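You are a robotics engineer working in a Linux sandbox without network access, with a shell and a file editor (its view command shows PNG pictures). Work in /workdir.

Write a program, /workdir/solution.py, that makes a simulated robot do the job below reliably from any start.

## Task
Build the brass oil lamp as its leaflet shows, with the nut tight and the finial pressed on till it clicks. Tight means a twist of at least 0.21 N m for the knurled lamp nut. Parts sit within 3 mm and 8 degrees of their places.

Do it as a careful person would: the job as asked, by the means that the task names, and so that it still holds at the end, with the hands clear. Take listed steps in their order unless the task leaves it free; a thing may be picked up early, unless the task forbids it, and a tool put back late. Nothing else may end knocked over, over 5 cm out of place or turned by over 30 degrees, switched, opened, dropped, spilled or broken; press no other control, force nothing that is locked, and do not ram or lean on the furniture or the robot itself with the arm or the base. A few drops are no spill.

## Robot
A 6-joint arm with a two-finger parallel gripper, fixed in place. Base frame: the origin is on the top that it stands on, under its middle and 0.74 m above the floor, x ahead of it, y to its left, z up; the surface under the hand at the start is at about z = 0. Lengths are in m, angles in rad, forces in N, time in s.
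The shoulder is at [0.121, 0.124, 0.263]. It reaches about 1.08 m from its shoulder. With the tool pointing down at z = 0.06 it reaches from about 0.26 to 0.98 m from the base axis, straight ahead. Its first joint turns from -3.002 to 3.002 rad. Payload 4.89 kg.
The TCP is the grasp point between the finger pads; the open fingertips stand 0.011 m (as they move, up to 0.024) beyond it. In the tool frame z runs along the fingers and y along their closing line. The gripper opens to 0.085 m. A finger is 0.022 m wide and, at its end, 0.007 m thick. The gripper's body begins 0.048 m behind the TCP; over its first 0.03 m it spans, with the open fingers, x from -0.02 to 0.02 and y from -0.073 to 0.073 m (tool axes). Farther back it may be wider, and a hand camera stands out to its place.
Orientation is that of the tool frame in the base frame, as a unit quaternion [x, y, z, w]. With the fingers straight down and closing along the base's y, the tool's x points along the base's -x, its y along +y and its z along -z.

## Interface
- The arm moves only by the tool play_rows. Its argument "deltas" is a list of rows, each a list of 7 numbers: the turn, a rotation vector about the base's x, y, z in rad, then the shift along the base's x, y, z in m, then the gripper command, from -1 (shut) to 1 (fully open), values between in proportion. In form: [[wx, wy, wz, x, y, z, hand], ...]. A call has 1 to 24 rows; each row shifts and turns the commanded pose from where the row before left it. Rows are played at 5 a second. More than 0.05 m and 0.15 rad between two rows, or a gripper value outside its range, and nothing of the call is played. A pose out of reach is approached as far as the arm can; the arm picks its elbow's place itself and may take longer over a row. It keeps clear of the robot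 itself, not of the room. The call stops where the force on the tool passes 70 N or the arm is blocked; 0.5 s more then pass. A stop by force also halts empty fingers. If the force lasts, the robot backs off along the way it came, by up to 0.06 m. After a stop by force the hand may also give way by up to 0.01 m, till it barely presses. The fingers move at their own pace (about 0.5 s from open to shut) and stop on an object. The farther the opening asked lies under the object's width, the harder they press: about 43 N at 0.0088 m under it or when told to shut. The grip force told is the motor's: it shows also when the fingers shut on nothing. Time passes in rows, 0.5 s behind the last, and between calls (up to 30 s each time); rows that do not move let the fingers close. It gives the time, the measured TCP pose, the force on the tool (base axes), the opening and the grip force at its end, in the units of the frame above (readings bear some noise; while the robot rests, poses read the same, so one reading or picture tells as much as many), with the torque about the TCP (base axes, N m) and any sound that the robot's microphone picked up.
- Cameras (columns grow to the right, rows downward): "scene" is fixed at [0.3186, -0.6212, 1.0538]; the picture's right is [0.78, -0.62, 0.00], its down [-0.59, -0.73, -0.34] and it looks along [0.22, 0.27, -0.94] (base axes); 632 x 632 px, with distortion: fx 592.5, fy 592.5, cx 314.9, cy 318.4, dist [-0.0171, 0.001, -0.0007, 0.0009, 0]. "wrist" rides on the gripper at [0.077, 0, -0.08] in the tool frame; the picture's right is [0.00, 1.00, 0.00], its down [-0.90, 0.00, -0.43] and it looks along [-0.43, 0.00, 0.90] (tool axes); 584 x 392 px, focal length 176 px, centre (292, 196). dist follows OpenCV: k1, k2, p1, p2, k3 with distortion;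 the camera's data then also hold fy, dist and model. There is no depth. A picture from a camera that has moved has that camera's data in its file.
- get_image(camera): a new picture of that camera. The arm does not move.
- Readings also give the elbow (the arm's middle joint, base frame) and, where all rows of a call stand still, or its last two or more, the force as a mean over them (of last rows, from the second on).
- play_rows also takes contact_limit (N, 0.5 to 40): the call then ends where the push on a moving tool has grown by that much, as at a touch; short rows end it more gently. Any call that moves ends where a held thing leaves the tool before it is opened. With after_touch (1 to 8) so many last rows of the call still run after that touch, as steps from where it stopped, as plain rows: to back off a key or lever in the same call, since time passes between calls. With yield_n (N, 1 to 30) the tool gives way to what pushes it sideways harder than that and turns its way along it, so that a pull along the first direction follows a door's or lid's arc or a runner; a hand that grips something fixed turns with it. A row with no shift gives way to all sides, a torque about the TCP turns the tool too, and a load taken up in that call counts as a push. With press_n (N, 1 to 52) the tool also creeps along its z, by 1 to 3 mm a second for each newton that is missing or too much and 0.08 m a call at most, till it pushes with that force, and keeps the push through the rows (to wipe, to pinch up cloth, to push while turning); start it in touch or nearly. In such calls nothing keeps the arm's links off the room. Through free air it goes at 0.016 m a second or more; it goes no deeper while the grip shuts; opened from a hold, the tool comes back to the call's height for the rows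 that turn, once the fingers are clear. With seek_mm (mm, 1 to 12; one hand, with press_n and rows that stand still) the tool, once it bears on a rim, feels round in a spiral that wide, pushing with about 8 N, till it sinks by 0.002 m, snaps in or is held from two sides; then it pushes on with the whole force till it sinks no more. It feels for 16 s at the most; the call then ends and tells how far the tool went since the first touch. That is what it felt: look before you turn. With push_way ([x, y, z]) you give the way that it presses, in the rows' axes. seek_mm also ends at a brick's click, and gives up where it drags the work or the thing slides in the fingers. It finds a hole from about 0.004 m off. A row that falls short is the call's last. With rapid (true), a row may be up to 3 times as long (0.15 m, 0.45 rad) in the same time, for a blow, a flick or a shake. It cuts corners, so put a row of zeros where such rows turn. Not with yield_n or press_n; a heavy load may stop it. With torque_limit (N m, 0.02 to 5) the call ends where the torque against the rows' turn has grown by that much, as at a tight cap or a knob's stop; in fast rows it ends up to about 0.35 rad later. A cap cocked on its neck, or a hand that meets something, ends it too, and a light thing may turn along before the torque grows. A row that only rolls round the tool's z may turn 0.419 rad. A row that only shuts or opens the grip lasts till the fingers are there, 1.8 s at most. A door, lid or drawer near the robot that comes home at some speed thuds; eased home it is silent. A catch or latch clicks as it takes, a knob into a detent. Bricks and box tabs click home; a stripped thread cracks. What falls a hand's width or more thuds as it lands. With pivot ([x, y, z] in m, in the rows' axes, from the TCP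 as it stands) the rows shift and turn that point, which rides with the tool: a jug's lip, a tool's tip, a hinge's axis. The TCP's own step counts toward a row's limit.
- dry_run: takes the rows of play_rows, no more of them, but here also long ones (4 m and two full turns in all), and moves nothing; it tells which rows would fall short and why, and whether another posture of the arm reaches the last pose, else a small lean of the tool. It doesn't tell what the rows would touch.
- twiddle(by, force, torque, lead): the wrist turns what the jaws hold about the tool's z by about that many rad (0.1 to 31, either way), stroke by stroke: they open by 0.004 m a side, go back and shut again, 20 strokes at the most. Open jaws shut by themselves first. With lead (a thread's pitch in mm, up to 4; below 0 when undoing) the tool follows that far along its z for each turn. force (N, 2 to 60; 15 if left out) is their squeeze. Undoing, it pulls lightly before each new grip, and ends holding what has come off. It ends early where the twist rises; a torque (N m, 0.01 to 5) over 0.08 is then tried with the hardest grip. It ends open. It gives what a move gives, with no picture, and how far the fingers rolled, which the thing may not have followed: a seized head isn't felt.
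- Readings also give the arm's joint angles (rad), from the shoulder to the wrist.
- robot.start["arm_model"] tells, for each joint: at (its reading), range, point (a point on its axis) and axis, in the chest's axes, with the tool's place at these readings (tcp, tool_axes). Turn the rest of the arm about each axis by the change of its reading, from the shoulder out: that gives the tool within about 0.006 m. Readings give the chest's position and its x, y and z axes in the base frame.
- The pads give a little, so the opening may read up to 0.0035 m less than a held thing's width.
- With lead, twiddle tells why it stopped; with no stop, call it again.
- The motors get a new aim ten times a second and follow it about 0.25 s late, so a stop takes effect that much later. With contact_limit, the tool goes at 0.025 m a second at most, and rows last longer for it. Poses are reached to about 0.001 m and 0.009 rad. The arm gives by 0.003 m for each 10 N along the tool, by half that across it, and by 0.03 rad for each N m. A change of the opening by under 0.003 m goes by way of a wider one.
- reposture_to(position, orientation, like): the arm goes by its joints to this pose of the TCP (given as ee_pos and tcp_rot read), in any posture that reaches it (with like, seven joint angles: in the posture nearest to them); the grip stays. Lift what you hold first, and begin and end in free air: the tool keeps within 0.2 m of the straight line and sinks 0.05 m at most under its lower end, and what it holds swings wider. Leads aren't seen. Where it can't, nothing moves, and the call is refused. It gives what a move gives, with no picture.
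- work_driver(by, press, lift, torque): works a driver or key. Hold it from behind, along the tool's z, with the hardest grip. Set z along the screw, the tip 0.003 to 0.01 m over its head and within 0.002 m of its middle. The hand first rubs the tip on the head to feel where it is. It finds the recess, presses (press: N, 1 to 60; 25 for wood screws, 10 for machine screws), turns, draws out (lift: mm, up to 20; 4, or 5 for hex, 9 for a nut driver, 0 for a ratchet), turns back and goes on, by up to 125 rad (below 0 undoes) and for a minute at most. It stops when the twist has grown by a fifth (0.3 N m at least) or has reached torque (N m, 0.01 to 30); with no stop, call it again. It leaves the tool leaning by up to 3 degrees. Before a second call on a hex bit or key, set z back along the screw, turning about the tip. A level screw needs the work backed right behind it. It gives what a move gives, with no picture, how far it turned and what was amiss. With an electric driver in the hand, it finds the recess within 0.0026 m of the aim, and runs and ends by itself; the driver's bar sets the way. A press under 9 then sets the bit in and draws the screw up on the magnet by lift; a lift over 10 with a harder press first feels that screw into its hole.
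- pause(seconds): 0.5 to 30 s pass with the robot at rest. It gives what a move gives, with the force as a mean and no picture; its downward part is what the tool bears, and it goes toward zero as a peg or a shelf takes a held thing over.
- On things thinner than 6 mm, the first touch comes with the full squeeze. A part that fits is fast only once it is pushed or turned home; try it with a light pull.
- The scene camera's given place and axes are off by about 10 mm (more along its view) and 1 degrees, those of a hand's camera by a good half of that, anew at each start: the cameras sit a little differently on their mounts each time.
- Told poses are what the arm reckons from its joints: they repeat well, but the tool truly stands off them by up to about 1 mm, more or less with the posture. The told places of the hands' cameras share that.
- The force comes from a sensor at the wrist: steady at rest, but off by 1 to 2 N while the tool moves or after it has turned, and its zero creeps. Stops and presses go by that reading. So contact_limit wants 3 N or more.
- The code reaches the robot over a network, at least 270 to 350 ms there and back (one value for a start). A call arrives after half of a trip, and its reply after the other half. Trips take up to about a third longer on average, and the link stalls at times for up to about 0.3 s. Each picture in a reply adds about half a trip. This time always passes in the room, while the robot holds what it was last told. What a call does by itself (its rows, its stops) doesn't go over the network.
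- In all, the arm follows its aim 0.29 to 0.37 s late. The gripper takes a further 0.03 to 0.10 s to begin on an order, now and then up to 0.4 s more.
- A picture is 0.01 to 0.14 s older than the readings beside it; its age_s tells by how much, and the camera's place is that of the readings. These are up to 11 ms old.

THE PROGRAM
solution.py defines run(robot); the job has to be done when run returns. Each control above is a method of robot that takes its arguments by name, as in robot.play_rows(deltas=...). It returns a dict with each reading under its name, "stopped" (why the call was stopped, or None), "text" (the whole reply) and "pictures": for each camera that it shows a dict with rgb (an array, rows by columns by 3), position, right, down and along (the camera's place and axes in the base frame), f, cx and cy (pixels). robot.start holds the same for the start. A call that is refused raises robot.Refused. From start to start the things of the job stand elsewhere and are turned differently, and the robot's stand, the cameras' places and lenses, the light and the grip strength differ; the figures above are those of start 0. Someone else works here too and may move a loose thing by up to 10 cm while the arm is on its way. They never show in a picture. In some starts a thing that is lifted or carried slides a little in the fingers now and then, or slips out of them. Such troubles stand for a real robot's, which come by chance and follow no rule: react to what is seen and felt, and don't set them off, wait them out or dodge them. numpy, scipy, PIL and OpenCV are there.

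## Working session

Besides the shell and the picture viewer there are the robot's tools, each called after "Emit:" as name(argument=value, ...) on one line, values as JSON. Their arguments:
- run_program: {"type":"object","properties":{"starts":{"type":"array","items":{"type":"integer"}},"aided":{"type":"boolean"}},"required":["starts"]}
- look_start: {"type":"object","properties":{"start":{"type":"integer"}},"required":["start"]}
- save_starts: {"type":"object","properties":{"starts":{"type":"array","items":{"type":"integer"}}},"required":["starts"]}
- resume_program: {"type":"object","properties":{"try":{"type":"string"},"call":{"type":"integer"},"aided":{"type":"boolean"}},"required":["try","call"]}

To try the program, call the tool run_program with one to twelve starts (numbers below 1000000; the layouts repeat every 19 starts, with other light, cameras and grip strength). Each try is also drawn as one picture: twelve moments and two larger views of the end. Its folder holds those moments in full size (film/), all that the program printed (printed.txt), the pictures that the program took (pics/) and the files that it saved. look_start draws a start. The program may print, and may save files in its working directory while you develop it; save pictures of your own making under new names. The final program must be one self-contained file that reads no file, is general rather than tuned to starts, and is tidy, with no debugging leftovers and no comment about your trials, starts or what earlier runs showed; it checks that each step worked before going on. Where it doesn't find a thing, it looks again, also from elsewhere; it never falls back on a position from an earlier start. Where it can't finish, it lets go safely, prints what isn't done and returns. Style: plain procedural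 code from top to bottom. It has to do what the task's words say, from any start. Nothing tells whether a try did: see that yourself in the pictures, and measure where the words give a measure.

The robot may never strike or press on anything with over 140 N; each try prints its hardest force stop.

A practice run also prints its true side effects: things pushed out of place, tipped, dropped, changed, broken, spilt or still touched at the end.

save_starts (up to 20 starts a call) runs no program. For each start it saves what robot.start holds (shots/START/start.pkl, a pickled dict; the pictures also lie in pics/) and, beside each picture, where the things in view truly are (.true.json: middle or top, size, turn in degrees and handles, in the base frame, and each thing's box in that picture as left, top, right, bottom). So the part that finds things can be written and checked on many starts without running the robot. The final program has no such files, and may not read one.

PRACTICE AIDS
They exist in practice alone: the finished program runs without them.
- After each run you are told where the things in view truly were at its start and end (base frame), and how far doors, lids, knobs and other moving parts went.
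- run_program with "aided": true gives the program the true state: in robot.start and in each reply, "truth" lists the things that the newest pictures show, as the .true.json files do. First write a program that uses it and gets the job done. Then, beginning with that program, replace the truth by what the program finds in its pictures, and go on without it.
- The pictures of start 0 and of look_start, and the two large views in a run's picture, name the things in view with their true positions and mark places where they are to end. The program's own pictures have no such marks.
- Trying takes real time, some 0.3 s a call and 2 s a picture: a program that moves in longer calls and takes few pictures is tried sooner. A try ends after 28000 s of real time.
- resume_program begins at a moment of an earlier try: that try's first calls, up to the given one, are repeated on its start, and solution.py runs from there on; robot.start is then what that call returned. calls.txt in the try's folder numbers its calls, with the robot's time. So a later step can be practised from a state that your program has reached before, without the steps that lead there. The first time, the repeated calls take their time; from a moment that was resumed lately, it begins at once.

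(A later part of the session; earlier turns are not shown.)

```bash
cd /workdir; md5sum solution.py final_v*.py; wc -l solution.py; cat mk.sh; free -m; ls
```

```text
fee822f931cf01e2e2298cb5ac3aec60  solution.py
755ca35e7e34341311ee5dfd0c972c7e  final_v1.py
ee199f04b97ea70c53d197d82871d7fd  final_v2.py
fee822f931cf01e2e2298cb5ac3aec60  final_v3.py
1616 solution.py
#!/bin/bash
cd /workdir
if [ "$1" = final ]; then cat src/a_arm.py src/b_eye.py src/c_job.py > solution.py; else cat src/a_arm.py src/b_eye.py src/c_job.py src/dev.py > solution.py; fi
python -m pyflakes solution.py 2>/dev/null | grep -v "imported but\|redefinition\|multiple imports"; python -c "import ast;ast.parse(open('solution.py').read())"; wc -l solution.py
               total        used        free      shared  buff/cache   available
Mem:            3984         384        3425          13         427        3600
Swap:              0           0           0
calscene.py
cups.py
e1.py
e2.py
e3.py
e4.py
ed.py
ends.py
exp1.py
exp10.py
exp2.py
exp20.py
exp3.py
exp4.py
exp5.py
exp6.py
exp7.py
exp8.py
exp9.py
final_v1.py
final_v2.py
final_v3.py
geo.py
head.py
kin.py
lay.py
lg.py
lib0.py
mc.py
mc2.py
mc3.py
mc4.py
mk.sh
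mock.py
off.py
pics
probe.py
pseudo.py
replay.py
resume.json
rl.py
runs
sh.py
shots
show.py
slips.py
solution.py
src
src_ctx6
src_ctx7
src_run034
src_v1
src_v2
src_v3
start0
t1.py
t10.py
t11.py
t12.py
t2.py
t20.py
t21.py
t22.py
t23.py
t24.py
t25.py
t3.py
t4.py
t5.py
t6.py
t7.py
t8.py
t9.py
tg.py
tipdata.py
tl.py
tp.py
tp2.py
tp3.py
tp4.py
tr.py
ts.py
tv.py
tv1.py
tv2.py
tv3.py
undef.py
v
vt2.py
vtest.py
```

```bash
cd /workdir; cat src/c_job.py | head -420
```

```text
# ---------------------------------------------------------------- looking round

CAMERA = np.array([0.077, 0.0, -0.08])
SURVEY = [(-0.25, -0.12, 0.0), (-0.25, 0.12, 1.6), (0.05, 0.0, -1.6), (0.05, -0.2, 1.6), (0.35, -0.17, 0.0),
          (0.3, 0.03, 1.6), (0.42, 0.2, -0.8)]


def facing_robot(point):
    return heading(SHOULDER - point)


def viewing_stances(point, distance, yaws, lean, slant):
    """Stances from which the camera sees the point from this distance, `slant` off the plumb line."""
    leans = np.full(len(yaws), lean)
    camera = point + distance * (np.sin(slant) * bearing(yaws) + np.cos(slant) * UP)
    return np.c_[camera - attitude(yaws, leans) @ CAMERA, yaws, leans]


def look_at(s, point, distance, turn, slant=0.25):
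    """Take a view of a point, as near as the room allows to this distance and this turn from the robot's side."""
    yaws, choices = YAWS[::2], []
    for farther in (0, 0.04, 0.1, 0.2):
        for lean in (0, 0.35, 0.7):
            stances = viewing_stances(point, distance + farther, yaws, lean, slant + 0.6 * lean)
            costs = abs(wrap(yaws - facing_robot(point) - turn)) + 2 * lean + 10 * farther
            costs += 100 * (clearance(s, stances, FULL_OPENING) < 0.02)
            choices.append((costs.min(), stances[costs.argmin()]))
    cost, stance = min(choices, key=lambda choice: choice[0])
    if cost < 100:
        with suppress(NoWay):
            travel(s, stance, FULL_OPENING)
    return take_view(s)


def body(part, spare):
    shape = KINDS[part.kind]
    return part.place + np.vstack([(radius + spare) * COMPASS + (height + spare * (2 * height / shape.height - 1)) * UP
                                   for radius, height in shape.outline])


def screened(s, views):
    """The views with the leaflet, the robot's stand and the lamp blanked out."""
    lamp = [body(part, 0.004) for part in s.parts if not part.loose and s.rod is not None]
    return [hide(view, s.screens + lamp) for view in views]


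def find_table(s):
    """Rise clear of the table, feel the way to where the scene camera looks, and look round from there for the mat."""
    scene = s.reply["pictures"]["scene"]
    middle = np.array(scene["position"]) - np.array(scene["along"]) * scene["position"][2] / scene["along"][2]
    swing = heading(middle - SHOULDER)
    for _ in range(4):
        start = to_polar(present_stance(s))
        way = path_through([start, lifted(start, 0.4), np.r_[0.47, swing, 0.4, start[3:]]])
        with suppress(NoWay):
            if play(s, rows_through(s, way), contact_limit=12):
                break
        with suppress(NoWay):
            shift(s, 0.1 * bearing(heading(middle - tool_pose(s)[0])), contact_limit=12)
    else:
        raise Trouble("the way to the table is blocked")
    views = []
    for turns in ((0,), (0.5, -0.5), (1, -1)):
        for turn in turns:
            travel(s, from_polar(np.array([[0.47, swing + turn, 0.4, swing + turn + np.pi, 0]]))[0], FULL_OPENING)
            views.append(take_view(s))
        if find_mat(s, views):
            furnish(s, views)
            return
    raise Trouble("the mat with the lamp's parts was not found")


def calibrate(s, views, names):
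    """Learn where the camera truly sits from the holes of these parts, as seen from many sides."""
    parts = [part for part in identify(s, views, find_blobs(s, views), names) if part.sightings]
    if len(parts) < 3:
        raise Trouble("too few parts were found")
    adjust(s, parts, calibrate=True)
    s.calibrated = True
    for view in views:
        correct(view, s.mount)


def survey(s):
    """Look over the whole table for the parts that are still needed, and for the lamp if its place isn't known.
    What is not plainly the same as before gets a closer look."""
    if s.rod is None:
        shift(s, max(0.27 - tool_pose(s)[0][2], 0) * UP)
        s.posts = [Post(*s.mat_middle[:2], 0.42, ROD_TOP + 0.01)]
    scatter = s.random.uniform(-1, 1, (len(SURVEY), 3)) * [0.03, 0.025, 0.4]
    views = [look_at(s, s.mat_middle + (x, y) @ s.mat_axes[:2], 0.36, turn) for x, y, turn in SURVEY + scatter]
    if not s.calibrated:
        calibrate(s, screened(s, views), [name for name in s.needed if name in PINS or KINDS[name].tint != "brass"])
        find_mat(s, [hide(view, []) for view in views])
        furnish(s, views)
    others = sort_out(s, views, None if s.untouched else s.parts)
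    if s.untouched:
        others = sort_out(s, views + close_calibration(s, views), None)
        s.untouched = False
    for tint, place, radius in sorted(others, key=lambda blob: in_other_kit(s, blob[1]) - blob[2])[:6]:
        if in_other_kit(s, place) < 1 and any(KINDS[name].tint == tint for name in missing(s)):
            inspect(s, tint, place, radius)
    # A lost cup may have fallen into one of the others.
    for cup in sorted((part for part in s.parts if part.loose and part.kind == "cup"), key=lambda cup: cup.score)[:3]:
        if "cup" in missing(s):
            forget(s, cup)
            inspect(s, "brass", cup.place, KINDS["cup"].radius)


def missing(s):
    return list(Counter(s.needed) - Counter(part.kind for part in s.parts if part.loose))


def sort_out(s, views, known):
    """Keep the parts that stand in these views where they were known to, or else those that are unmistakable.
    Returns the other blobs."""
    blobs = find_blobs(s, screened(s, views))
    parts = identify(s, views, blobs, s.needed + ["foot"] * (s.rod is None))
    if s.rod is None:
        feet = [part.blob for part in parts if not part.loose] or [
            blob for blob in blobs if blob[2] > 0.035 and not in_other_kit(s, blob[1])
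            and not any(blob is part.blob for part in parts)]
        if not feet:
            raise Trouble("the lamp's foot was not found")
        move_lamp(s, feet[0][1])
    parts = [part for part in parts if part.loose and (part.score > UNMISTAKABLE if known is None else any(
        old.kind == part.kind and upright(old) and np.linalg.norm(old.place - part.place) < 0.005 for old in known))]
    s.parts = [part for part in s.parts if not part.loose] + parts
    others = [blob for blob in blobs if np.linalg.norm(blob[1] - s.rod) > KINDS["foot"].radius
              and not any(blob is part.blob for part in parts)]
    s.posts = [Post(*place[:2], radius + 0.004, 0.05) for _, place, radius in others]
    return others


def inspect(s, tint, place, radius):
    """Look at a thing from close by and from all round, and note it down if it is one of the lamp's parts."""
    if any(np.linalg.norm(part.place - place) < post(part).radius for part in s.parts if part.loose):
        return
    views = screened(s, [look_at(s, place + 0.012 * UP, 0.13 + radius, turn, slant)
                         for turn, slant in ((0, 0.1), (-2.3, 0.8), (-0.8, 0.8), (0.8, 0.8), (2.3, 0.8))])
    near = [blob[1] for blob in find_blobs(s, views) if blob[0] == tint and np.linalg.norm(blob[1] - place) < 0.012]
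    names = set(s.needed + ["nested cups"] * (s.needed.count("cup") > 1))
    fits = [match_pose(s, views, name, near[0] if near else place) for name in names
            if KINDS[name].tint == tint and (name in PINS) == (radius > 0.032)]
    part = max(fits, key=lambda part: part.score, default=None)
    if part and part.score > POSE_SEEN:
        s.parts += single_parts(part)
        s.posts = [thing for thing in s.posts if np.linalg.norm(part.place[:2] - thing[:2]) > post(part).radius]


def single_parts(part):
    """The part itself, or, where one cup has fallen into another, those two."""
    if part.kind != "nested cups":
        return [part]
    return [SimpleNamespace(kind="cup", place=part.place + height * UP, axis=UP, loose=True, score=part.score)
            for height in (KINDS[part.kind].height - KINDS["cup"].height, 0)]


def close_calibration(s, views):
    """Refine the camera's mount by going round the part with a hole that lies most open. Returns the new views."""
    holed = [part for part in s.parts if part.loose and KINDS[part.kind].hole]
    if not holed:
        raise Trouble("too few parts were found")
    turns = np.array([-2.2, -1.1, 0, 1.1, 2.2])
    part = max(holed, key=lambda part: np.minimum(clearance(s, viewing_stances(
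        part.place, 0.16, facing_robot(part.place) + turns, 0, 0.4), FULL_OPENING), 0.025).sum())
    close = [look_at(s, part.place, 0.16, turn, slant) for turn, slant in zip(turns, (0.4, 0.1, 0.6, 0.1, 0.4))]
    calibrate(s, screened(s, views + close), [part.kind for part in holed])
    return close


def move_lamp(s, place):
    """Note where the lamp stands."""
    s.rod = place * [1, 1, 0]
    if all(part.loose for part in s.parts):
        s.parts.insert(0, SimpleNamespace(kind="foot", place=s.rod, axis=UP, loose=False))
    change = s.rod - s.parts[0].place
    for part in s.parts:
        if not part.loose:
            part.place = part.place + change


def measure_rod(s, swivel=0):
    """Measure the rod's end from three sides, searching the table if it isn't there. Returns the views."""
    for attempt in range(3):
        turns = np.array([-2, -0.3, 1.6]) + swivel + 0.5 * attempt
        views = [look_at(s, s.rod + ROD_TOP * UP, 0.135, turn, 0.65) for turn in turns]
        place, answers = match_rod(s, views, s.rod, 0.02)
        if np.median(answers) > ROD_SEEN and answers.min() > 0.7 * ROD_SEEN:
            move_lamp(s, place)
            return views
        s.rod = None
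        survey(s)
    raise Trouble("the lamp's rod was not found")


def measure_tier(s, tier):
    """See which pins of a tier bear a cup, and how the tier is turned: it gives way a little to each cup."""
    count = PINS[tier.kind][0]
    expected = [part for part in s.parts if not part.loose and part.place[2] > tier.place[2]]
    for swivel in (0, -0.4, 0.4):
        views = measure_rod(s, swivel)
        cups = find_cups(views, tier, expected)
        views = [hide(view, [body(cup, 0.004) for cup in cups]) for view in views]
        angle, clearness = pin_angle(views, tier.kind, tier.place)
        pins = np.exp(1j * count * angle)
        phase = sum(np.exp(1j * count * heading(cup.place - tier.place)) for cup in cups)
        if clearness > 0.3 and (not cups or abs(np.angle(pins / phase)) < 0.05 * count):
            phase += 3 * pins
        if phase and len(cups) >= len(expected):
            break
    tier.angle = np.angle(phase) / count
    s.parts = [part for part in s.parts if part.loose or part.place[2] <= tier.place[2]] + cups
    s.needed = ["cup"] * (count - len(cups)) + list(dropwhile(lambda name: name == "cup", s.needed))
    if len(cups) < len(expected):
        raise Trouble("a cup does not stand on its pin")
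    if not phase:
        raise Trouble(f"the pins of the {tier.kind} were not found")


def bare_pins(s, tier):
    count, radius = PINS[tier.kind]
    pins = tier.place + PLATE * UP + radius * bearing(tier.angle + 2 * np.pi * np.arange(count) / count)
    return [pin for pin in pins if all(np.linalg.norm(part.place - pin) > 0.02 for part in s.parts if not part.loose)]


# ---------------------------------------------------------------- taking and putting down

WORK_AREA = ((-0.2, -0.28, 0), (0.2, 0.04, 0))


def merit(gap, lean):
    return min(gap, 0.005) + 0.1 * min(gap, 0.02) - 0.002 * lean


def plan(s, part, seats, entry, leans):
    """The best way to bring the part to one of the seats: its room, the stances for taking and setting, the seat."""
    width = KINDS[part.kind].width
    takes = best_holds(s, part, part.place, width + 0.016, [0.03, 0.08], leans)
    ways = [(min(take[0], put[0]), take[1], put[1], seat) for seat in seats
            for take, put in zip(takes, best_holds(s, part, seat, width + 0.008, [0.02, 0.05, entry + 0.035], leans))]
    return max(ways, key=lambda way: merit(way[0], way[1][4]))


def free_radius(s, places, skip):
    """How far each place on the table is from the nearest loose thing."""
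    things = [post(part) for part in s.parts if part.loose and part is not skip] + s.posts + [PEDESTAL]
    return np.min([np.linalg.norm(places[..., :2] - thing[:2], axis=-1) - thing.radius for thing in things], 0)


def open_places(s, part):
    """Places in the middle of the table that are farthest from all other things; if there are such, only those at
    which the hand has room both upright and leaning."""
    places = s.mat_middle + block(*WORK_AREA, 0.02) @ s.mat_axes
    room = np.minimum(free_radius(s, places, part), np.linalg.norm(places - s.rod, axis=1) - 0.11)
    chosen = []
    while not chosen or (len(chosen) < 5 and room.max() > KINDS[part.kind].radius + 0.015):
        chosen.append(places[room.argmax()])
        room[np.linalg.norm(places - chosen[-1], axis=1) < 0.08] = -1
    handy = [place for place in chosen
             if all(gap > 0.003 for gap, _ in best_holds(s, part, place, opening_for(part), [0.08], (0, 0.7)))]
    return handy or chosen


def locate(s, part, hold):
    """Measure a part from two heights with the hand turned as it will hold it. Returns the stance for holding it."""
    shape = KINDS[part.kind]
    steep = viewing_stances(part.place + shape.height * UP, 0.17, hold[3:4], hold[4], max(0.3, hold[4] - 0.12))
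    free = clearance(s, steep, shape.width + 0.016)[0] > 0.01
    travel(s, steep[0] if free else raised(hold, 0.08), shape.width + 0.016)
    views = screened(s, [take_view(s)])
    known = [post(other) for other in s.parts] + s.posts
    for _, place, size in find_blobs(s, views):
        strange = all(np.linalg.norm(place[:2] - thing[:2]) > thing.radius + 0.012 for thing in known)
        if strange and size > 0.009 and np.linalg.norm(place - part.place) < 0.08:
            s.posts.append(Post(*place[:2], size, 0.034))
            raise Trouble(f"something has been moved near the {part.kind}")
    for second in (False, True):
        views = [hide(view, []) for view in views]
        score, place, part.sightings = examine(s, views, part.kind, part.place, 0.003 if second else 0.012)
        if (score < LIKE_ENOUGH or (shape.hole and not part.sightings)
                or match_outline(s, views[-1], part.kind, place, 0.002)[1] < 0.3):
            raise Trouble(f"the {part.kind} is not where it was")
        part.place = place
        if part.sightings:
            adjust(s, [part])
        hold = holding_stances(part.kind, part.place, hold[3:4], hold[4])[0]
        if not second:
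            travel(s, raised(hold, 0.045))
            views.append(take_view(s))
    return hold


def offset_in_view(s, view, name, place):
    """How many pixels off its supposed place a part between the fingers shows; None where that can't be made out."""
    offset, answer = match_mark(view, name, place, 0.008) if has_mark(name) else (None, 0.0)
    if answer > MARK_SEEN:
        return offset
    offset, answer = match_outline(s, view, name, place, 0.008)
    return offset if answer > 0.25 else None


def squeeze(s, part, leeway=0.0055):
    width = KINDS[part.kind].width
    set_fingers(s, width + 0.003)
    set_fingers(s, 0)
    if abs(s.reply["grip_width"] - width + 0.001) > leeway or s.reply["grip_width"] < 0.01:
        raise Trouble(f"the fingers did not close on the {part.kind}")


def reach_down(s, part, hold):
    if not shift(s, hold[:3] - tool_pose(s)[0], contact_limit=6):
        raise Trouble(f"the fingers met something at the {part.kind}")


def lift(s, part, hold, view, way_out=UP):
    """Note where the part is in the hand and how it looks there, and lift it, aslant if something hangs over it."""
    position, axes = tool_pose(s)
    rings = resting_rings(part.kind, part.axis)
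    face = np.vstack([rings[0].mean(0) + share * (rings[0] - rings[0].mean(0))
                      for share in np.arange(0, 1, 0.006 / KINDS[part.kind].radius)])
    s.held, s.taken_at, s.width = part, hold, s.reply["grip_width"]
    s.grip = axes.T @ (part.place - position) * [1, 0, 1]
    s.load = s.grip + np.vstack([rings[:, ::2].reshape(-1, 3), face]) @ axes
    middle = rings.mean((0, 1))
    outline = part.place + middle + (rings.reshape(-1, 3) - middle) * (1 + 0.002 / KINDS[part.kind].radius)
    s.pattern = edges(view) * (1 - hide(view, [outline]).seen[..., None])
    ways = np.vstack([way_out, UP + COMPASS[::4]])
    rooms = np.min([clearance(s, moved(hold, rise * ways), s.width, part, s.load)
                    for rise in (0.02, 0.04, 0.06, 0.08)], 0)
    shift(s, 0.08 * ways[rooms.argmax() if rooms[0] < min(TIGHTEST, rooms.max() - 0.005) else 0])
    feel_grip(s)


def pick(s, part, hold):
    """Take an upright part. The first squeeze may roll it a little: a hand that leans far can't see by how much, so
    it lets go, measures again and takes the part anew."""
    leaning = hold[4] > np.radians(20)
    for last in (False, True):
        hold = locate(s, part, hold)
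        reach_down(s, part, hold)
        before = None if leaning else offset_in_view(s, take_view(s), part.kind, part.place)
        squeeze(s, part)
        if last or not leaning:
            view = take_view(s)
            after = offset_in_view(s, view, part.kind, part.place)
            if before is not None and after is not None and np.linalg.norm(after - before) < 5:
                part.place = displaced(view, part.place, mark_height(part.kind), after - before)
                break
            if last:
                break
        set_fingers(s, KINDS[part.kind].width + 0.016)
        shift(s, 0.06 * UP)
    lift(s, part, hold, view)


def feel_grip(s):
    if s.reply["grip_width"] < s.width - 0.006:
        raise Slipped(f"the {s.held.kind} has slipped out of the fingers")


def check_grip(s):
    """Make sure that the part still is in the hand as it was taken."""
    feel_grip(s)
    if not unmoved(s.pattern, take_view(s)):
        raise Trouble(f"the {s.held.kind} has slid in the fingers")


def stance_for(s, place, like):
    """The stance, turned like the given one, in which the held part is at this place."""
    return np.r_[place - attitude(like[3], like[4]) @ s.grip, like[3:]]


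def let_go(s, place, rise):
    set_fingers(s, max(KINDS[s.held.kind].width, s.width) + 0.008)
    s.held.place = place
    s.held = s.load = None
    shift(s, rise * UP)


def put_down(s, place, goal):
    """Set the held part on the table."""
    travel(s, raised(goal, 0.06))
    shift(s, -0.063 * UP, step=0.005, contact_limit=4)
    let_go(s, place, 0.08)


def forget(s, part):
    """Strike a part off the list of those whose place is known, but keep clear of where it was."""
    s.posts.append(post(part))
    s.parts = [other for other in s.parts if other is not part]


def setting_stances(part, take, place, lean):
    """Stances, one for each yaw, that set a part taken in this stance onto the table at `place` with this lean."""
    rings = resting_rings(part.kind, part.axis)
    in_hand = (part.place + rings.reshape(-1, 3) - take[:3]) @ attitude(take[3], take[4])
    axes = attitude(YAWS, np.full(len(YAWS), lean))
    lowest = min((in_hand @ axes[0, 2]).min(), (hand_points(KINDS[part.kind].width)[0] @ axes[0, 2]).min() - 0.005)
    return np.c_[(place - axes @ in_hand.mean(0))[:, :2], np.full(len(YAWS), -lowest), YAWS, np.full(len(YAWS), lean)]


def room_at(s, stances, ways_out, opening, part):
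    """The room in each stance and on the way out from there."""
    rooms = clearance(s, stances, opening, part)
    for distance in (0.02, 0.04, 0.06):
        free = rooms > TIGHTEST
        rooms[free] = np.minimum(rooms[free], clearance(s, moved(stances, distance * ways_out)[free], opening, part))
    return rooms


def righting_room(s, part, places, axes):
    """The room for a pinch that swings a fallen part upright, if it lay at each of these places with each axis."""
    swing, yaws = min(np.arccos(max(axes[0, 2], -1)), FULL_SWING), heading(axes.T)
    takes = (pinching_stances(places + 0.012 * UP, KINDS[part.kind].width, 0.009, yaws + turn, np.mean(SWING) + lean)
             for turn, lean in ((0, swing / 2), (np.pi, -swing / 2)))
    return np.max([room_at(s, stances, UP, opening_for(part), part) for stances in takes], 0)
```

```bash
cd /workdir; sed -n 420,900p src/c_job.py
```

```text
def landing(s, part, take, swing):
    """The room, place and stance for setting a part down in the open, swung by this much about the closing line.
    One that won't stand yet is laid so that it can be righted next."""
    places = open_places(s, part)
    puts = np.vstack([setting_stances(part, take, place, take[4] - swing) for place in places])
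    places = np.repeat(places, len(YAWS), 0)
    rooms = np.minimum(room_at(s, puts, UP, opening_for(part), part), 0.02) - 0.0005 * abs(posture(puts)[1] - s.roll)
    axes = attitude(puts[:, 3], puts[:, 4]) @ (part.axis @ attitude(take[3], take[4]))
    next_rooms = righting_room(s, part, places, axes) if axes[0, 2] < 0.9 else 0
    best = (rooms + 5 * np.clip(next_rooms, 0, 0.007) * (rooms > 0.002)).argmax()
    return rooms[best], places[best], puts[best]


def back_off(s):
    """After a mishap: draw the hand up, and set down in the open what it still holds. Tells whether it held a part."""
    part = s.held if s.reply["grip_width"] > 0.012 else None
    if part is None:
        s.held = s.load = None
        set_fingers(s, min(s.reply["grip_width"] + 0.012, FULL_OPENING))
    position = tool_pose(s)[0]
    at_lamp = s.rod is not None and np.linalg.norm((position - s.rod)[:2]) < 0.1
    height = ROD_TOP + 0.07 + (KINDS[part.kind].radius / 2 if part else 0) if at_lamp else 0.12
    with suppress(NoWay):
        shift(s, max(height - position[2], 0) * UP, contact_limit=10)
    if part:
        put_down(s, *landing(s, part, s.taken_at, 0)[1:])
    return part is not None


def opening_for(part):
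    shape = KINDS[part.kind]
    return 0.01 + (shape.width if upright(part) else np.hypot(shape.width, 0.8 * shape.height))


def pinches(s, part):
    """Ways to take a part however it lies, the best first: the stance, the way out, and the swing about the fingers'
    closing line that brings the part upright, as far as that goes."""
    shape, ways = KINDS[part.kind], []
    tilt, yaws = np.arccos(part.axis[2]), heading(part.axis) + YAWS
    waist = resting_rings(part.kind, part.axis)[0].mean(0) + shape.waist * part.axis
    waist[2] = max(waist[2], 0.007)
    depth = waist[2] - shape.tips if upright(part) else min(waist[2] - 0.003, 0.012)
    askew = 0.5 * np.sin(tilt) * (abs(np.sin(YAWS)) + abs(np.sin(2 * YAWS)))
    for lean in np.arange(*SWING, 0.05):
        takes = pinching_stances(part.place + waist, shape.width, depth, yaws, lean)
        for ways_out in (np.tile(UP, (len(yaws), 1)), -attitude(yaws, takes[:, 4])[..., 2]):
            rooms = room_at(s, takes, ways_out, opening_for(part), part)
            for k in np.flatnonzero(rooms > TIGHTEST):
                swing = min(tilt, FULL_SWING) * np.sign(np.cos(YAWS[k])) * (askew[k] < 0.01)
                for swing in {0, swing * (SWING[0] <= lean - swing <= SWING[1])}:
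                    worth = 500 * min(rooms[k], 0.005) + abs(swing) - 0.3 * abs(2 * lean - swing) - askew[k]
                    ways.append((worth + s.random.uniform(0, 0.1), takes[k], ways_out[k], swing))
    return [way[1:] for way in sorted(ways, key=lambda way: -way[0])]


def set_out(s, part):
    """Take a part that has fallen over or has little room round it, and set it down in the open, upright if that can
    be. Tells whether there was a way."""
    for take, way_out, swing in pinches(s, part)[:100]:
        room, place, put = landing(s, part, take, swing)
        if room > 0.002:
            with suppress(NoWay):
                travel(s, moved(take, 0.06 * way_out), opening_for(part))
                break
    else:
        return False
    s.chosen = part
    try:
        reach_down(s, part, take)
        squeeze(s, part, 0.016)
    except Trouble:
        set_fingers(s, opening_for(part))
        shift(s, 0.06 * way_out)
        raise
    lift(s, part, take, take_view(s), way_out)
    put_down(s, place, put)
    return True


def without_lamp(s):
    return SimpleNamespace(**{**vars(s), "parts": [part for part in s.parts if part.loose], "rod": None})


def way_aside(s, part):
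    """The short, free move of the lamp that best takes it out of the arm's way to this part; None if there is none."""
    ways, home, best = pinches(without_lamp(s), part)[:300], s.rod, (-np.inf, None)
    takes, ways_out = (np.array([way[column] for way in ways]) for column in (0, 1))
    for step in np.vstack([length * COMPASS[::2] for length in (0.02, 0.033, 0.045, 0.07, 0.1)]) if ways else []:
        gap = free_radius(s, home + np.linspace(0.3, 1, 8)[:, None] * step, None).min() - KINDS["foot"].radius
        on_mat = s.mat_axes @ (home + step - s.mat_middle)
        if gap > 0.005 and np.allclose(on_mat, np.clip(on_mat, *WORK_AREA), atol=0.001):
            move_lamp(s, home + step)
            room = room_at(s, takes, ways_out, opening_for(part), part).max()
            worth = min(room, 0.006) + 0.05 * min(gap, 0.03) - 0.06 * np.linalg.norm(step)
            if room > TIGHTEST and worth > best[0]:
                best = (worth, step)
    move_lamp(s, home)
    return best[1]


def drag_lamp(s, step):
    """Slide the lamp over the mat. The fingers take the rod low down and close along the way, lest it tip."""
    measure_rod(s)
    yaws = heading(step) + np.radians([90, 270, 70, 250, 110, 290])
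    point, rise, opening = s.rod + (stack_height(s) + 0.012) * UP, ROD_TOP + 0.02 - stack_height(s), 0.03
    holds = np.vstack([pinching_stances(point, 2 * ROD_RADIUS, 0.008, yaws, lean) for lean in LEANS])
    rooms = np.min([clearance(s, raised(holds, height), opening) for height in np.linspace(0, rise, 5)]
                   + [clearance(without_lamp(s), moved(holds, step + height * UP), opening) for height in (0, rise)], 0)
    hold = holds[np.minimum(rooms, 0.005).argmax()]
    if rooms.max() < 0:
        raise Trouble("there is no room to take the lamp by its rod")
    travel(s, raised(hold, rise), opening)
    if shift(s, hold[:3] - tool_pose(s)[0], contact_limit=6):
        set_fingers(s, 2 * ROD_RADIUS + 0.003)
        set_fingers(s, 0)
        shift(s, step, step=0.004, contact_limit=25)
        set_fingers(s, opening)
        move_lamp(s, s.rod + tool_pose(s)[0] - hold[:3])
    shift(s, rise * UP, contact_limit=10)


def make_way(s, part):
    """Move the lamp out of the arm's way to this part, unless it is too tall by now. Tells whether that could help."""
    step = way_aside(s, part) if s.drags < 3 and stack_height(s) < 0.11 else None
    if step is not None:
        s.drags += 1
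        drag_lamp(s, step)
    return step is not None


def choose_way(s, name, seats, entry, leans):
    """Plan for the upright part of this kind that stands farthest away, but first lift a cup out of another. Where
    a part can't be taken as it is, set it out, or else move what is in the way: the lamp or a neighbour."""
    def urgency(part):
        return 100 * part.place[2] + 10 * upright(part) + np.linalg.norm(part.place - SHOULDER)

    loose = [part for part in s.parts if part.loose]
    for part in sorted(loose, key=urgency, reverse=True):
        if part.kind != name:
            continue
        if upright(part) and part.place[2] < 0.005:
            room, take, put, seat = plan(s, part, seats, entry, leans)
            if room > 0.001:
                s.chosen = part
                return take, put, seat
        elif name in PINS:
            raise Trouble(f"the {name} lies upside down")
        neighbours = [other for other in loose
                      if 0 < np.linalg.norm(other.place - part.place) < post(other).radius + 0.06]
        if set_out(s, part) or make_way(s, part) or any(set_out(s, other) for other in neighbours):
            raise Trouble(f"the {name} could not be taken as it stood")
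    raise Trouble(f"no {name} was found within reach")


# ---------------------------------------------------------------- setting parts on the lamp

THREAD_START, THREAD_PITCH = 0.183, 1.25
TIGHT_TWIST, FULL_TWIST = 0.22, 0.3
FINIAL_SEAT = 0.191


def resting_force(s):
    play(s, [np.zeros(6)] * 3)
    return np.array(s.reply.get("mean force", s.reply["wrist_force"]))


def push_down(s, height, limit, aside=(0, 0)):
    """Go down to this height of the TCP, slowly at the end, unless something resists; tell whether it did."""
    way = np.r_[aside, height - tool_pose(s)[0][2]]
    slow = min(abs(way[2]), 0.016) / max(abs(way[2]), 1e-6)
    fast_rows, slow_rows = int((1 - slow) * abs(way[2]) / 0.01 + 0.99), int(slow * abs(way[2]) / 0.002) + 1
    rows = [np.r_[0, 0, 0, (1 - slow) * way / max(fast_rows, 1)]] * fast_rows
    rows += [np.r_[0, 0, 0, slow * way / slow_rows]] * slow_rows
    resisted = not play(s, rows, contact_limit=limit)
    s.heard += str(s.reply.get("heard") or "")
    feel_grip(s)
    return resisted


def thread(s, goal, entry, depth=0.0055):
    """Get the held part by `depth` onto a rod or pin whose top is `entry` above its goal. Where it bears on that top,
    the side force tells which way to correct. Returns the force with the part hanging free."""
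    aim, on = goal.copy(), goal[2] + entry - depth
    push_down(s, goal[2] + entry + 0.014, 6)
    for attempt in range(8):
        settle(s, raised(aim, entry + 0.004))
        free = resting_force(s)
        check_grip(s)
        for limit in (4, 6, 6):
            push_down(s, on - 0.004, limit)
            if tool_pose(s)[0][2] < on or "snap" in s.heard:
                return free
        bearing_force = resting_force(s)
        shift(s, 0.007 * UP)
        side = (bearing_force - resting_force(s))[:2]
        if np.linalg.norm(side) > 1 and attempt < 4:
            aim[:2] += 0.0012 * unit(side)
        else:
            aim[:2] = goal[:2] + 0.002 * bearing(2.4 * attempt)[:2]
    raise Trouble(f"the {s.held.kind} does not go on")


def lower(s, goal, free, onto_seat=True):
    """Slide a threaded part down to its goal, giving way to side forces, and feel that it sits there."""
    for limit in (4, 5, 6, 8, 10):
        side = (resting_force(s) - free)[:2]
        resisted = push_down(s, goal[2] - 0.004 * onto_seat, limit, np.clip(0.00015 * side, -0.001, 0.001))
        if onto_seat and not resisted:
            raise Trouble(f"the {s.held.kind} finds no seat")
        if tool_pose(s)[0][2] < goal[2] + 0.0025:
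            return
    raise Trouble(f"the {s.held.kind} does not go down to its seat")


def bring(s, name, seats, entry, leans=LEANS):
    """Take such a part and hold it above the one of the seats that suits best. Returns that seat and its stance."""
    take, put, seat = choose_way(s, name, seats, entry, leans)
    pick(s, s.chosen, take)
    goal = stance_for(s, seat, put)
    travel(s, raised(goal, entry + 0.03))
    s.heard = ""
    return seat, goal


def leave(s, seat, entry):
    """Let go of the part on the lamp and draw the hand up."""
    part = s.held
    part.loose, s.chosen = False, None
    s.parts = [other for other in s.parts if other is not part] + [part]
    s.needed.remove(part.kind)
    let_go(s, seat, max(entry + 0.02, 0.05))


def stack(s):
    """Slide the next part down the rod onto the parts below it. One that slips out on the rod goes home by itself."""
    seat = s.rod + stack_height(s) * UP
    # Between the small tier's cups there is no room for the fingers: the bead slides the last bit by itself.
    short = 0.014 * (top_part(s).kind == "small tier")
    entry = ROD_TOP - seat[2] - short
    goal = bring(s, s.needed[0], [seat + short * UP], entry)[1]
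    free = thread(s, goal, entry)
    with suppress(Slipped):
        lower(s, goal, free, onto_seat=not short)
    leave(s, seat, entry)


def set_cup(s):
    """Set a cup on a bare pin. A cup that bears on the pin's top tilts the tier, so only the full depth counts."""
    entry = PIN_TOP - PLATE
    seat, goal = bring(s, "cup", bare_pins(s, top_part(s)), entry)
    thread(s, goal, entry, entry - 0.001)
    leave(s, seat, entry)


def screw_nut(s):
    """Set the nut on the thread and run it down until the twist says that it is tight."""
    entry = ROD_TOP - THREAD_START
    seat, goal = bring(s, "nut", [s.rod + THREAD_START * UP], entry, LEANS[:1])
    lower(s, goal, thread(s, goal, entry))
    twist = 0
    for _ in range(6):
        s.reply = s.robot.twiddle(by=12.6, force=15, lead=THREAD_PITCH, torque=FULL_TWIST)
        s.command, why = s.reply["grip_width"], s.reply["stopped"] or ""
        slipping = re.search(r"about ([\d.]+) N m", why)
        twist = FULL_TWIST if "torque asked for" in why else max(twist, float(slipping[1]) if slipping else 0)
        if twist > 0.9 * FULL_TWIST:
            break
    sunk = goal[2] - tool_pose(s)[0][2]
    leave(s, seat - sunk * UP, entry)
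    if twist < TIGHT_TWIST or sunk < 0.004:
        raise DeadEnd("the nut is on, but it did not run down and tighten")


def press_finial(s):
    """Press the finial onto the end of the rod until it clicks."""
    entry = ROD_TOP - FINIAL_SEAT
    seat, goal = bring(s, "finial", [s.rod + FINIAL_SEAT * UP], entry)
    thread(s, goal, entry)
    for limit in (8, 14, 22):
        push_down(s, goal[2] - 0.008, limit)
        if "snap" in s.heard:
            leave(s, seat, entry)
            return
    raise Trouble("the finial did not click")


# ---------------------------------------------------------------- the job

ORDER = (["collar", "large baluster", "large tier"] + ["cup"] * 6 + ["red bead", "small baluster", "small tier"]
         + ["cup"] * 4 + ["green bead", "blue disc", "nut", "finial"])
STEPS = {"cup": set_cup, "nut": screw_nut, "finial": press_finial}


def recover(s, mishap):
    """Clear the hand, and look again at whatever the mishap may have changed."""
    put_back = back_off(s) and upright(s.chosen)
    if not put_back:
        if s.chosen is not None:
            forget(s, s.chosen)
            s.chosen = None
        survey(s)
    if top_part(s).kind in PINS:
        measure_tier(s, top_part(s))
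    elif not (put_back and "slid" in mishap):
        measure_rod(s)


def add_part(s):
    """Do the leaflet's next step; after a mishap, look again and start the step anew."""
    count, mishap, s.roll = len(s.needed), None, 0
    for _ in range(20):
        try:
            if mishap or s.rod is None:
                recover(s, mishap)
            while len(s.needed) >= count:
                s.chosen = None
                STEPS.get(s.needed[0], stack)(s)
                if top_part(s).kind in PINS:
                    measure_tier(s, top_part(s))
            return
        except (Trouble, s.robot.Refused) as trouble:
            mishap, s.roll = str(trouble), s.random.uniform(-2, 2)
            print(f"Looking again: {mishap}.")
    raise DeadEnd(mishap)


def run(robot):
    s = SimpleNamespace(robot=robot, reply=robot.start, command=FULL_OPENING, random=np.random.default_rng(0), roll=0,
                        mount=np.zeros(6), calibrated=False, untouched=True, needed=list(ORDER), parts=[], posts=[],
                        solids=[], screens=[], rod=None, drags=0, chosen=None, held=None, load=None)
    try:
        find_table(s)
        while s.needed:
            add_part(s)
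        travel(s, raised(present_stance(s), 0.06))
        print("The lamp is built.")
    except (Trouble, DeadEnd, robot.Refused) as trouble:
        print(f"Stopped: {trouble}. Not set on the lamp: {', '.join(s.needed) or 'nothing'}.")
        try:
            back_off(s)
        except (Trouble, robot.Refused) as further:
            print(f"The hand could not be cleared: {further}.")
```

```bash
cd /workdir; grep -n "nested" -n src/*.py; grep -n "def match_pose" -A45 src/b_eye.py
```

```text
src/a_arm.py:37:    "nested cups": kind("brass", [(10, 0), (16.5, 18.5), (17.8, 28), (17.8, 43)], False, 35, 39, 32),
src/b_eye.py:401:    poses = [(0.0, 0.0)] + fallen * (name != "nested cups")
src/c_job.py:144:    names = set(s.needed + ["nested cups"] * (s.needed.count("cup") > 1))
src/c_job.py:155:    if part.kind != "nested cups":
src/dev.py:79:            travel(s,raised(goal,.06)); settle(s,raised(goal,.03)); shift(s,-.03*UP,step=.005); let_go(s,a.place,.08); note('nested at',b.place*1000)
389:def match_pose(s, views, name, place):
390-    """Such a part as it best fits these views near `place`: standing, upside down or on its side."""
391-    def fit(tilt, turn, places):
392-        axis = np.sin(tilt) * bearing(turn) + np.cos(tilt) * UP
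393-        answers = np.mean([pose_answers(s, view, name, axis, places) for view in views], 0)
394-        return SimpleNamespace(kind=name, place=places[answers.argmax()], axis=axis, tilt=tilt, turn=turn, loose=True,
395-                               score=answers.max())
396-
397-    for view in views:
398-        view.edges = edges(view)
399-    tilts = [] if name in PINS else np.radians([55, 72, 90] + [120] * (name not in REVERSIBLE))
400-    fallen = [(np.pi, 0.0)] * (name not in REVERSIBLE) + [(tilt, turn) for tilt in tilts for turn in YAWS[::2]]
401-    poses = [(0.0, 0.0)] + fallen * (name != "nested cups")
402-    rough = [fit(tilt, turn, place + block((-0.009, -0.009, 0), (0.009, 0.009, 0), 0.001)) for tilt, turn in poses]
403-    nearby = block((-0.0015, -0.0015, -0.0015), (0.0015, 0.0015, 0), 0.0005)
404-    fine = [fit(part.tilt + tilt, part.turn + turn, part.place + nearby)
405-            for part in sorted(rough, key=lambda part: -part.score)[:8]
406-            for tilt, turn, _ in block((-0.09, -0.09, 0), (0.09, 0.09, 0), 0.09) * (abs(part.axis[2]) < 0.99)]
407-    part = max(fine, key=lambda part: part.score)
408-    part.place = part.place * [1, 1, 0]
409-    return part
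410-
411-
412-def top_part(s):
413-    return max((part for part in s.parts if not part.loose and part.kind != "cup"), key=lambda part: part.place[2])
414-
415-
416-def stack_height(s):
417-    """The height up to which the rod is filled."""
418-    return top_part(s).place[2] + KINDS[top_part(s).kind].height
419-
420-
421-def rod_answers(s, view, places):
422-    """For each place: how well the rod's steel end fits there, grey within and with an edge all round."""
423-    bare = min(ROD_TOP - stack_height(s), ROD_THREAD)
424-    rings = np.vstack([radius * COMPASS + (ROD_TOP - depth) * UP
425-                       for radius, depth in ((0.003, 0), (ROD_RADIUS, 0.002), (ROD_RADIUS, bare))])
426-    hull = cv2.convexHull(project(view, places.mean(0) + rings).astype(np.float32))[:, 0]
427-    lengths = np.linalg.norm(hull - np.roll(hull, 1, 0), axis=1).cumsum()
428-    steps = np.linspace(0, lengths[-1], 60, endpoint=False)
429-    pixels = np.stack([np.interp(steps, lengths, column, period=lengths[-1]) for column in hull.T], 1)
430-    normals, tips = outward(pixels), project(view, np.vstack([places, places.mean(0)]) + (ROD_TOP - 0.4 * bare) * UP)
431-    shifted = (tips[:-1] - tips[-1])[:, None] + pixels
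432-    core, inside, outside = (sample(colours(view), shifted + step * normals) for step in (-2, -1, 1))
433-    contrast = np.sqrt(np.linalg.norm(inside - outside, axis=2) / (20 + (inside + outside).mean(2)))
434-    cool = np.log((core[..., 2] + 8) / (core[..., 0] + 8)) + s.wood.sum()
```

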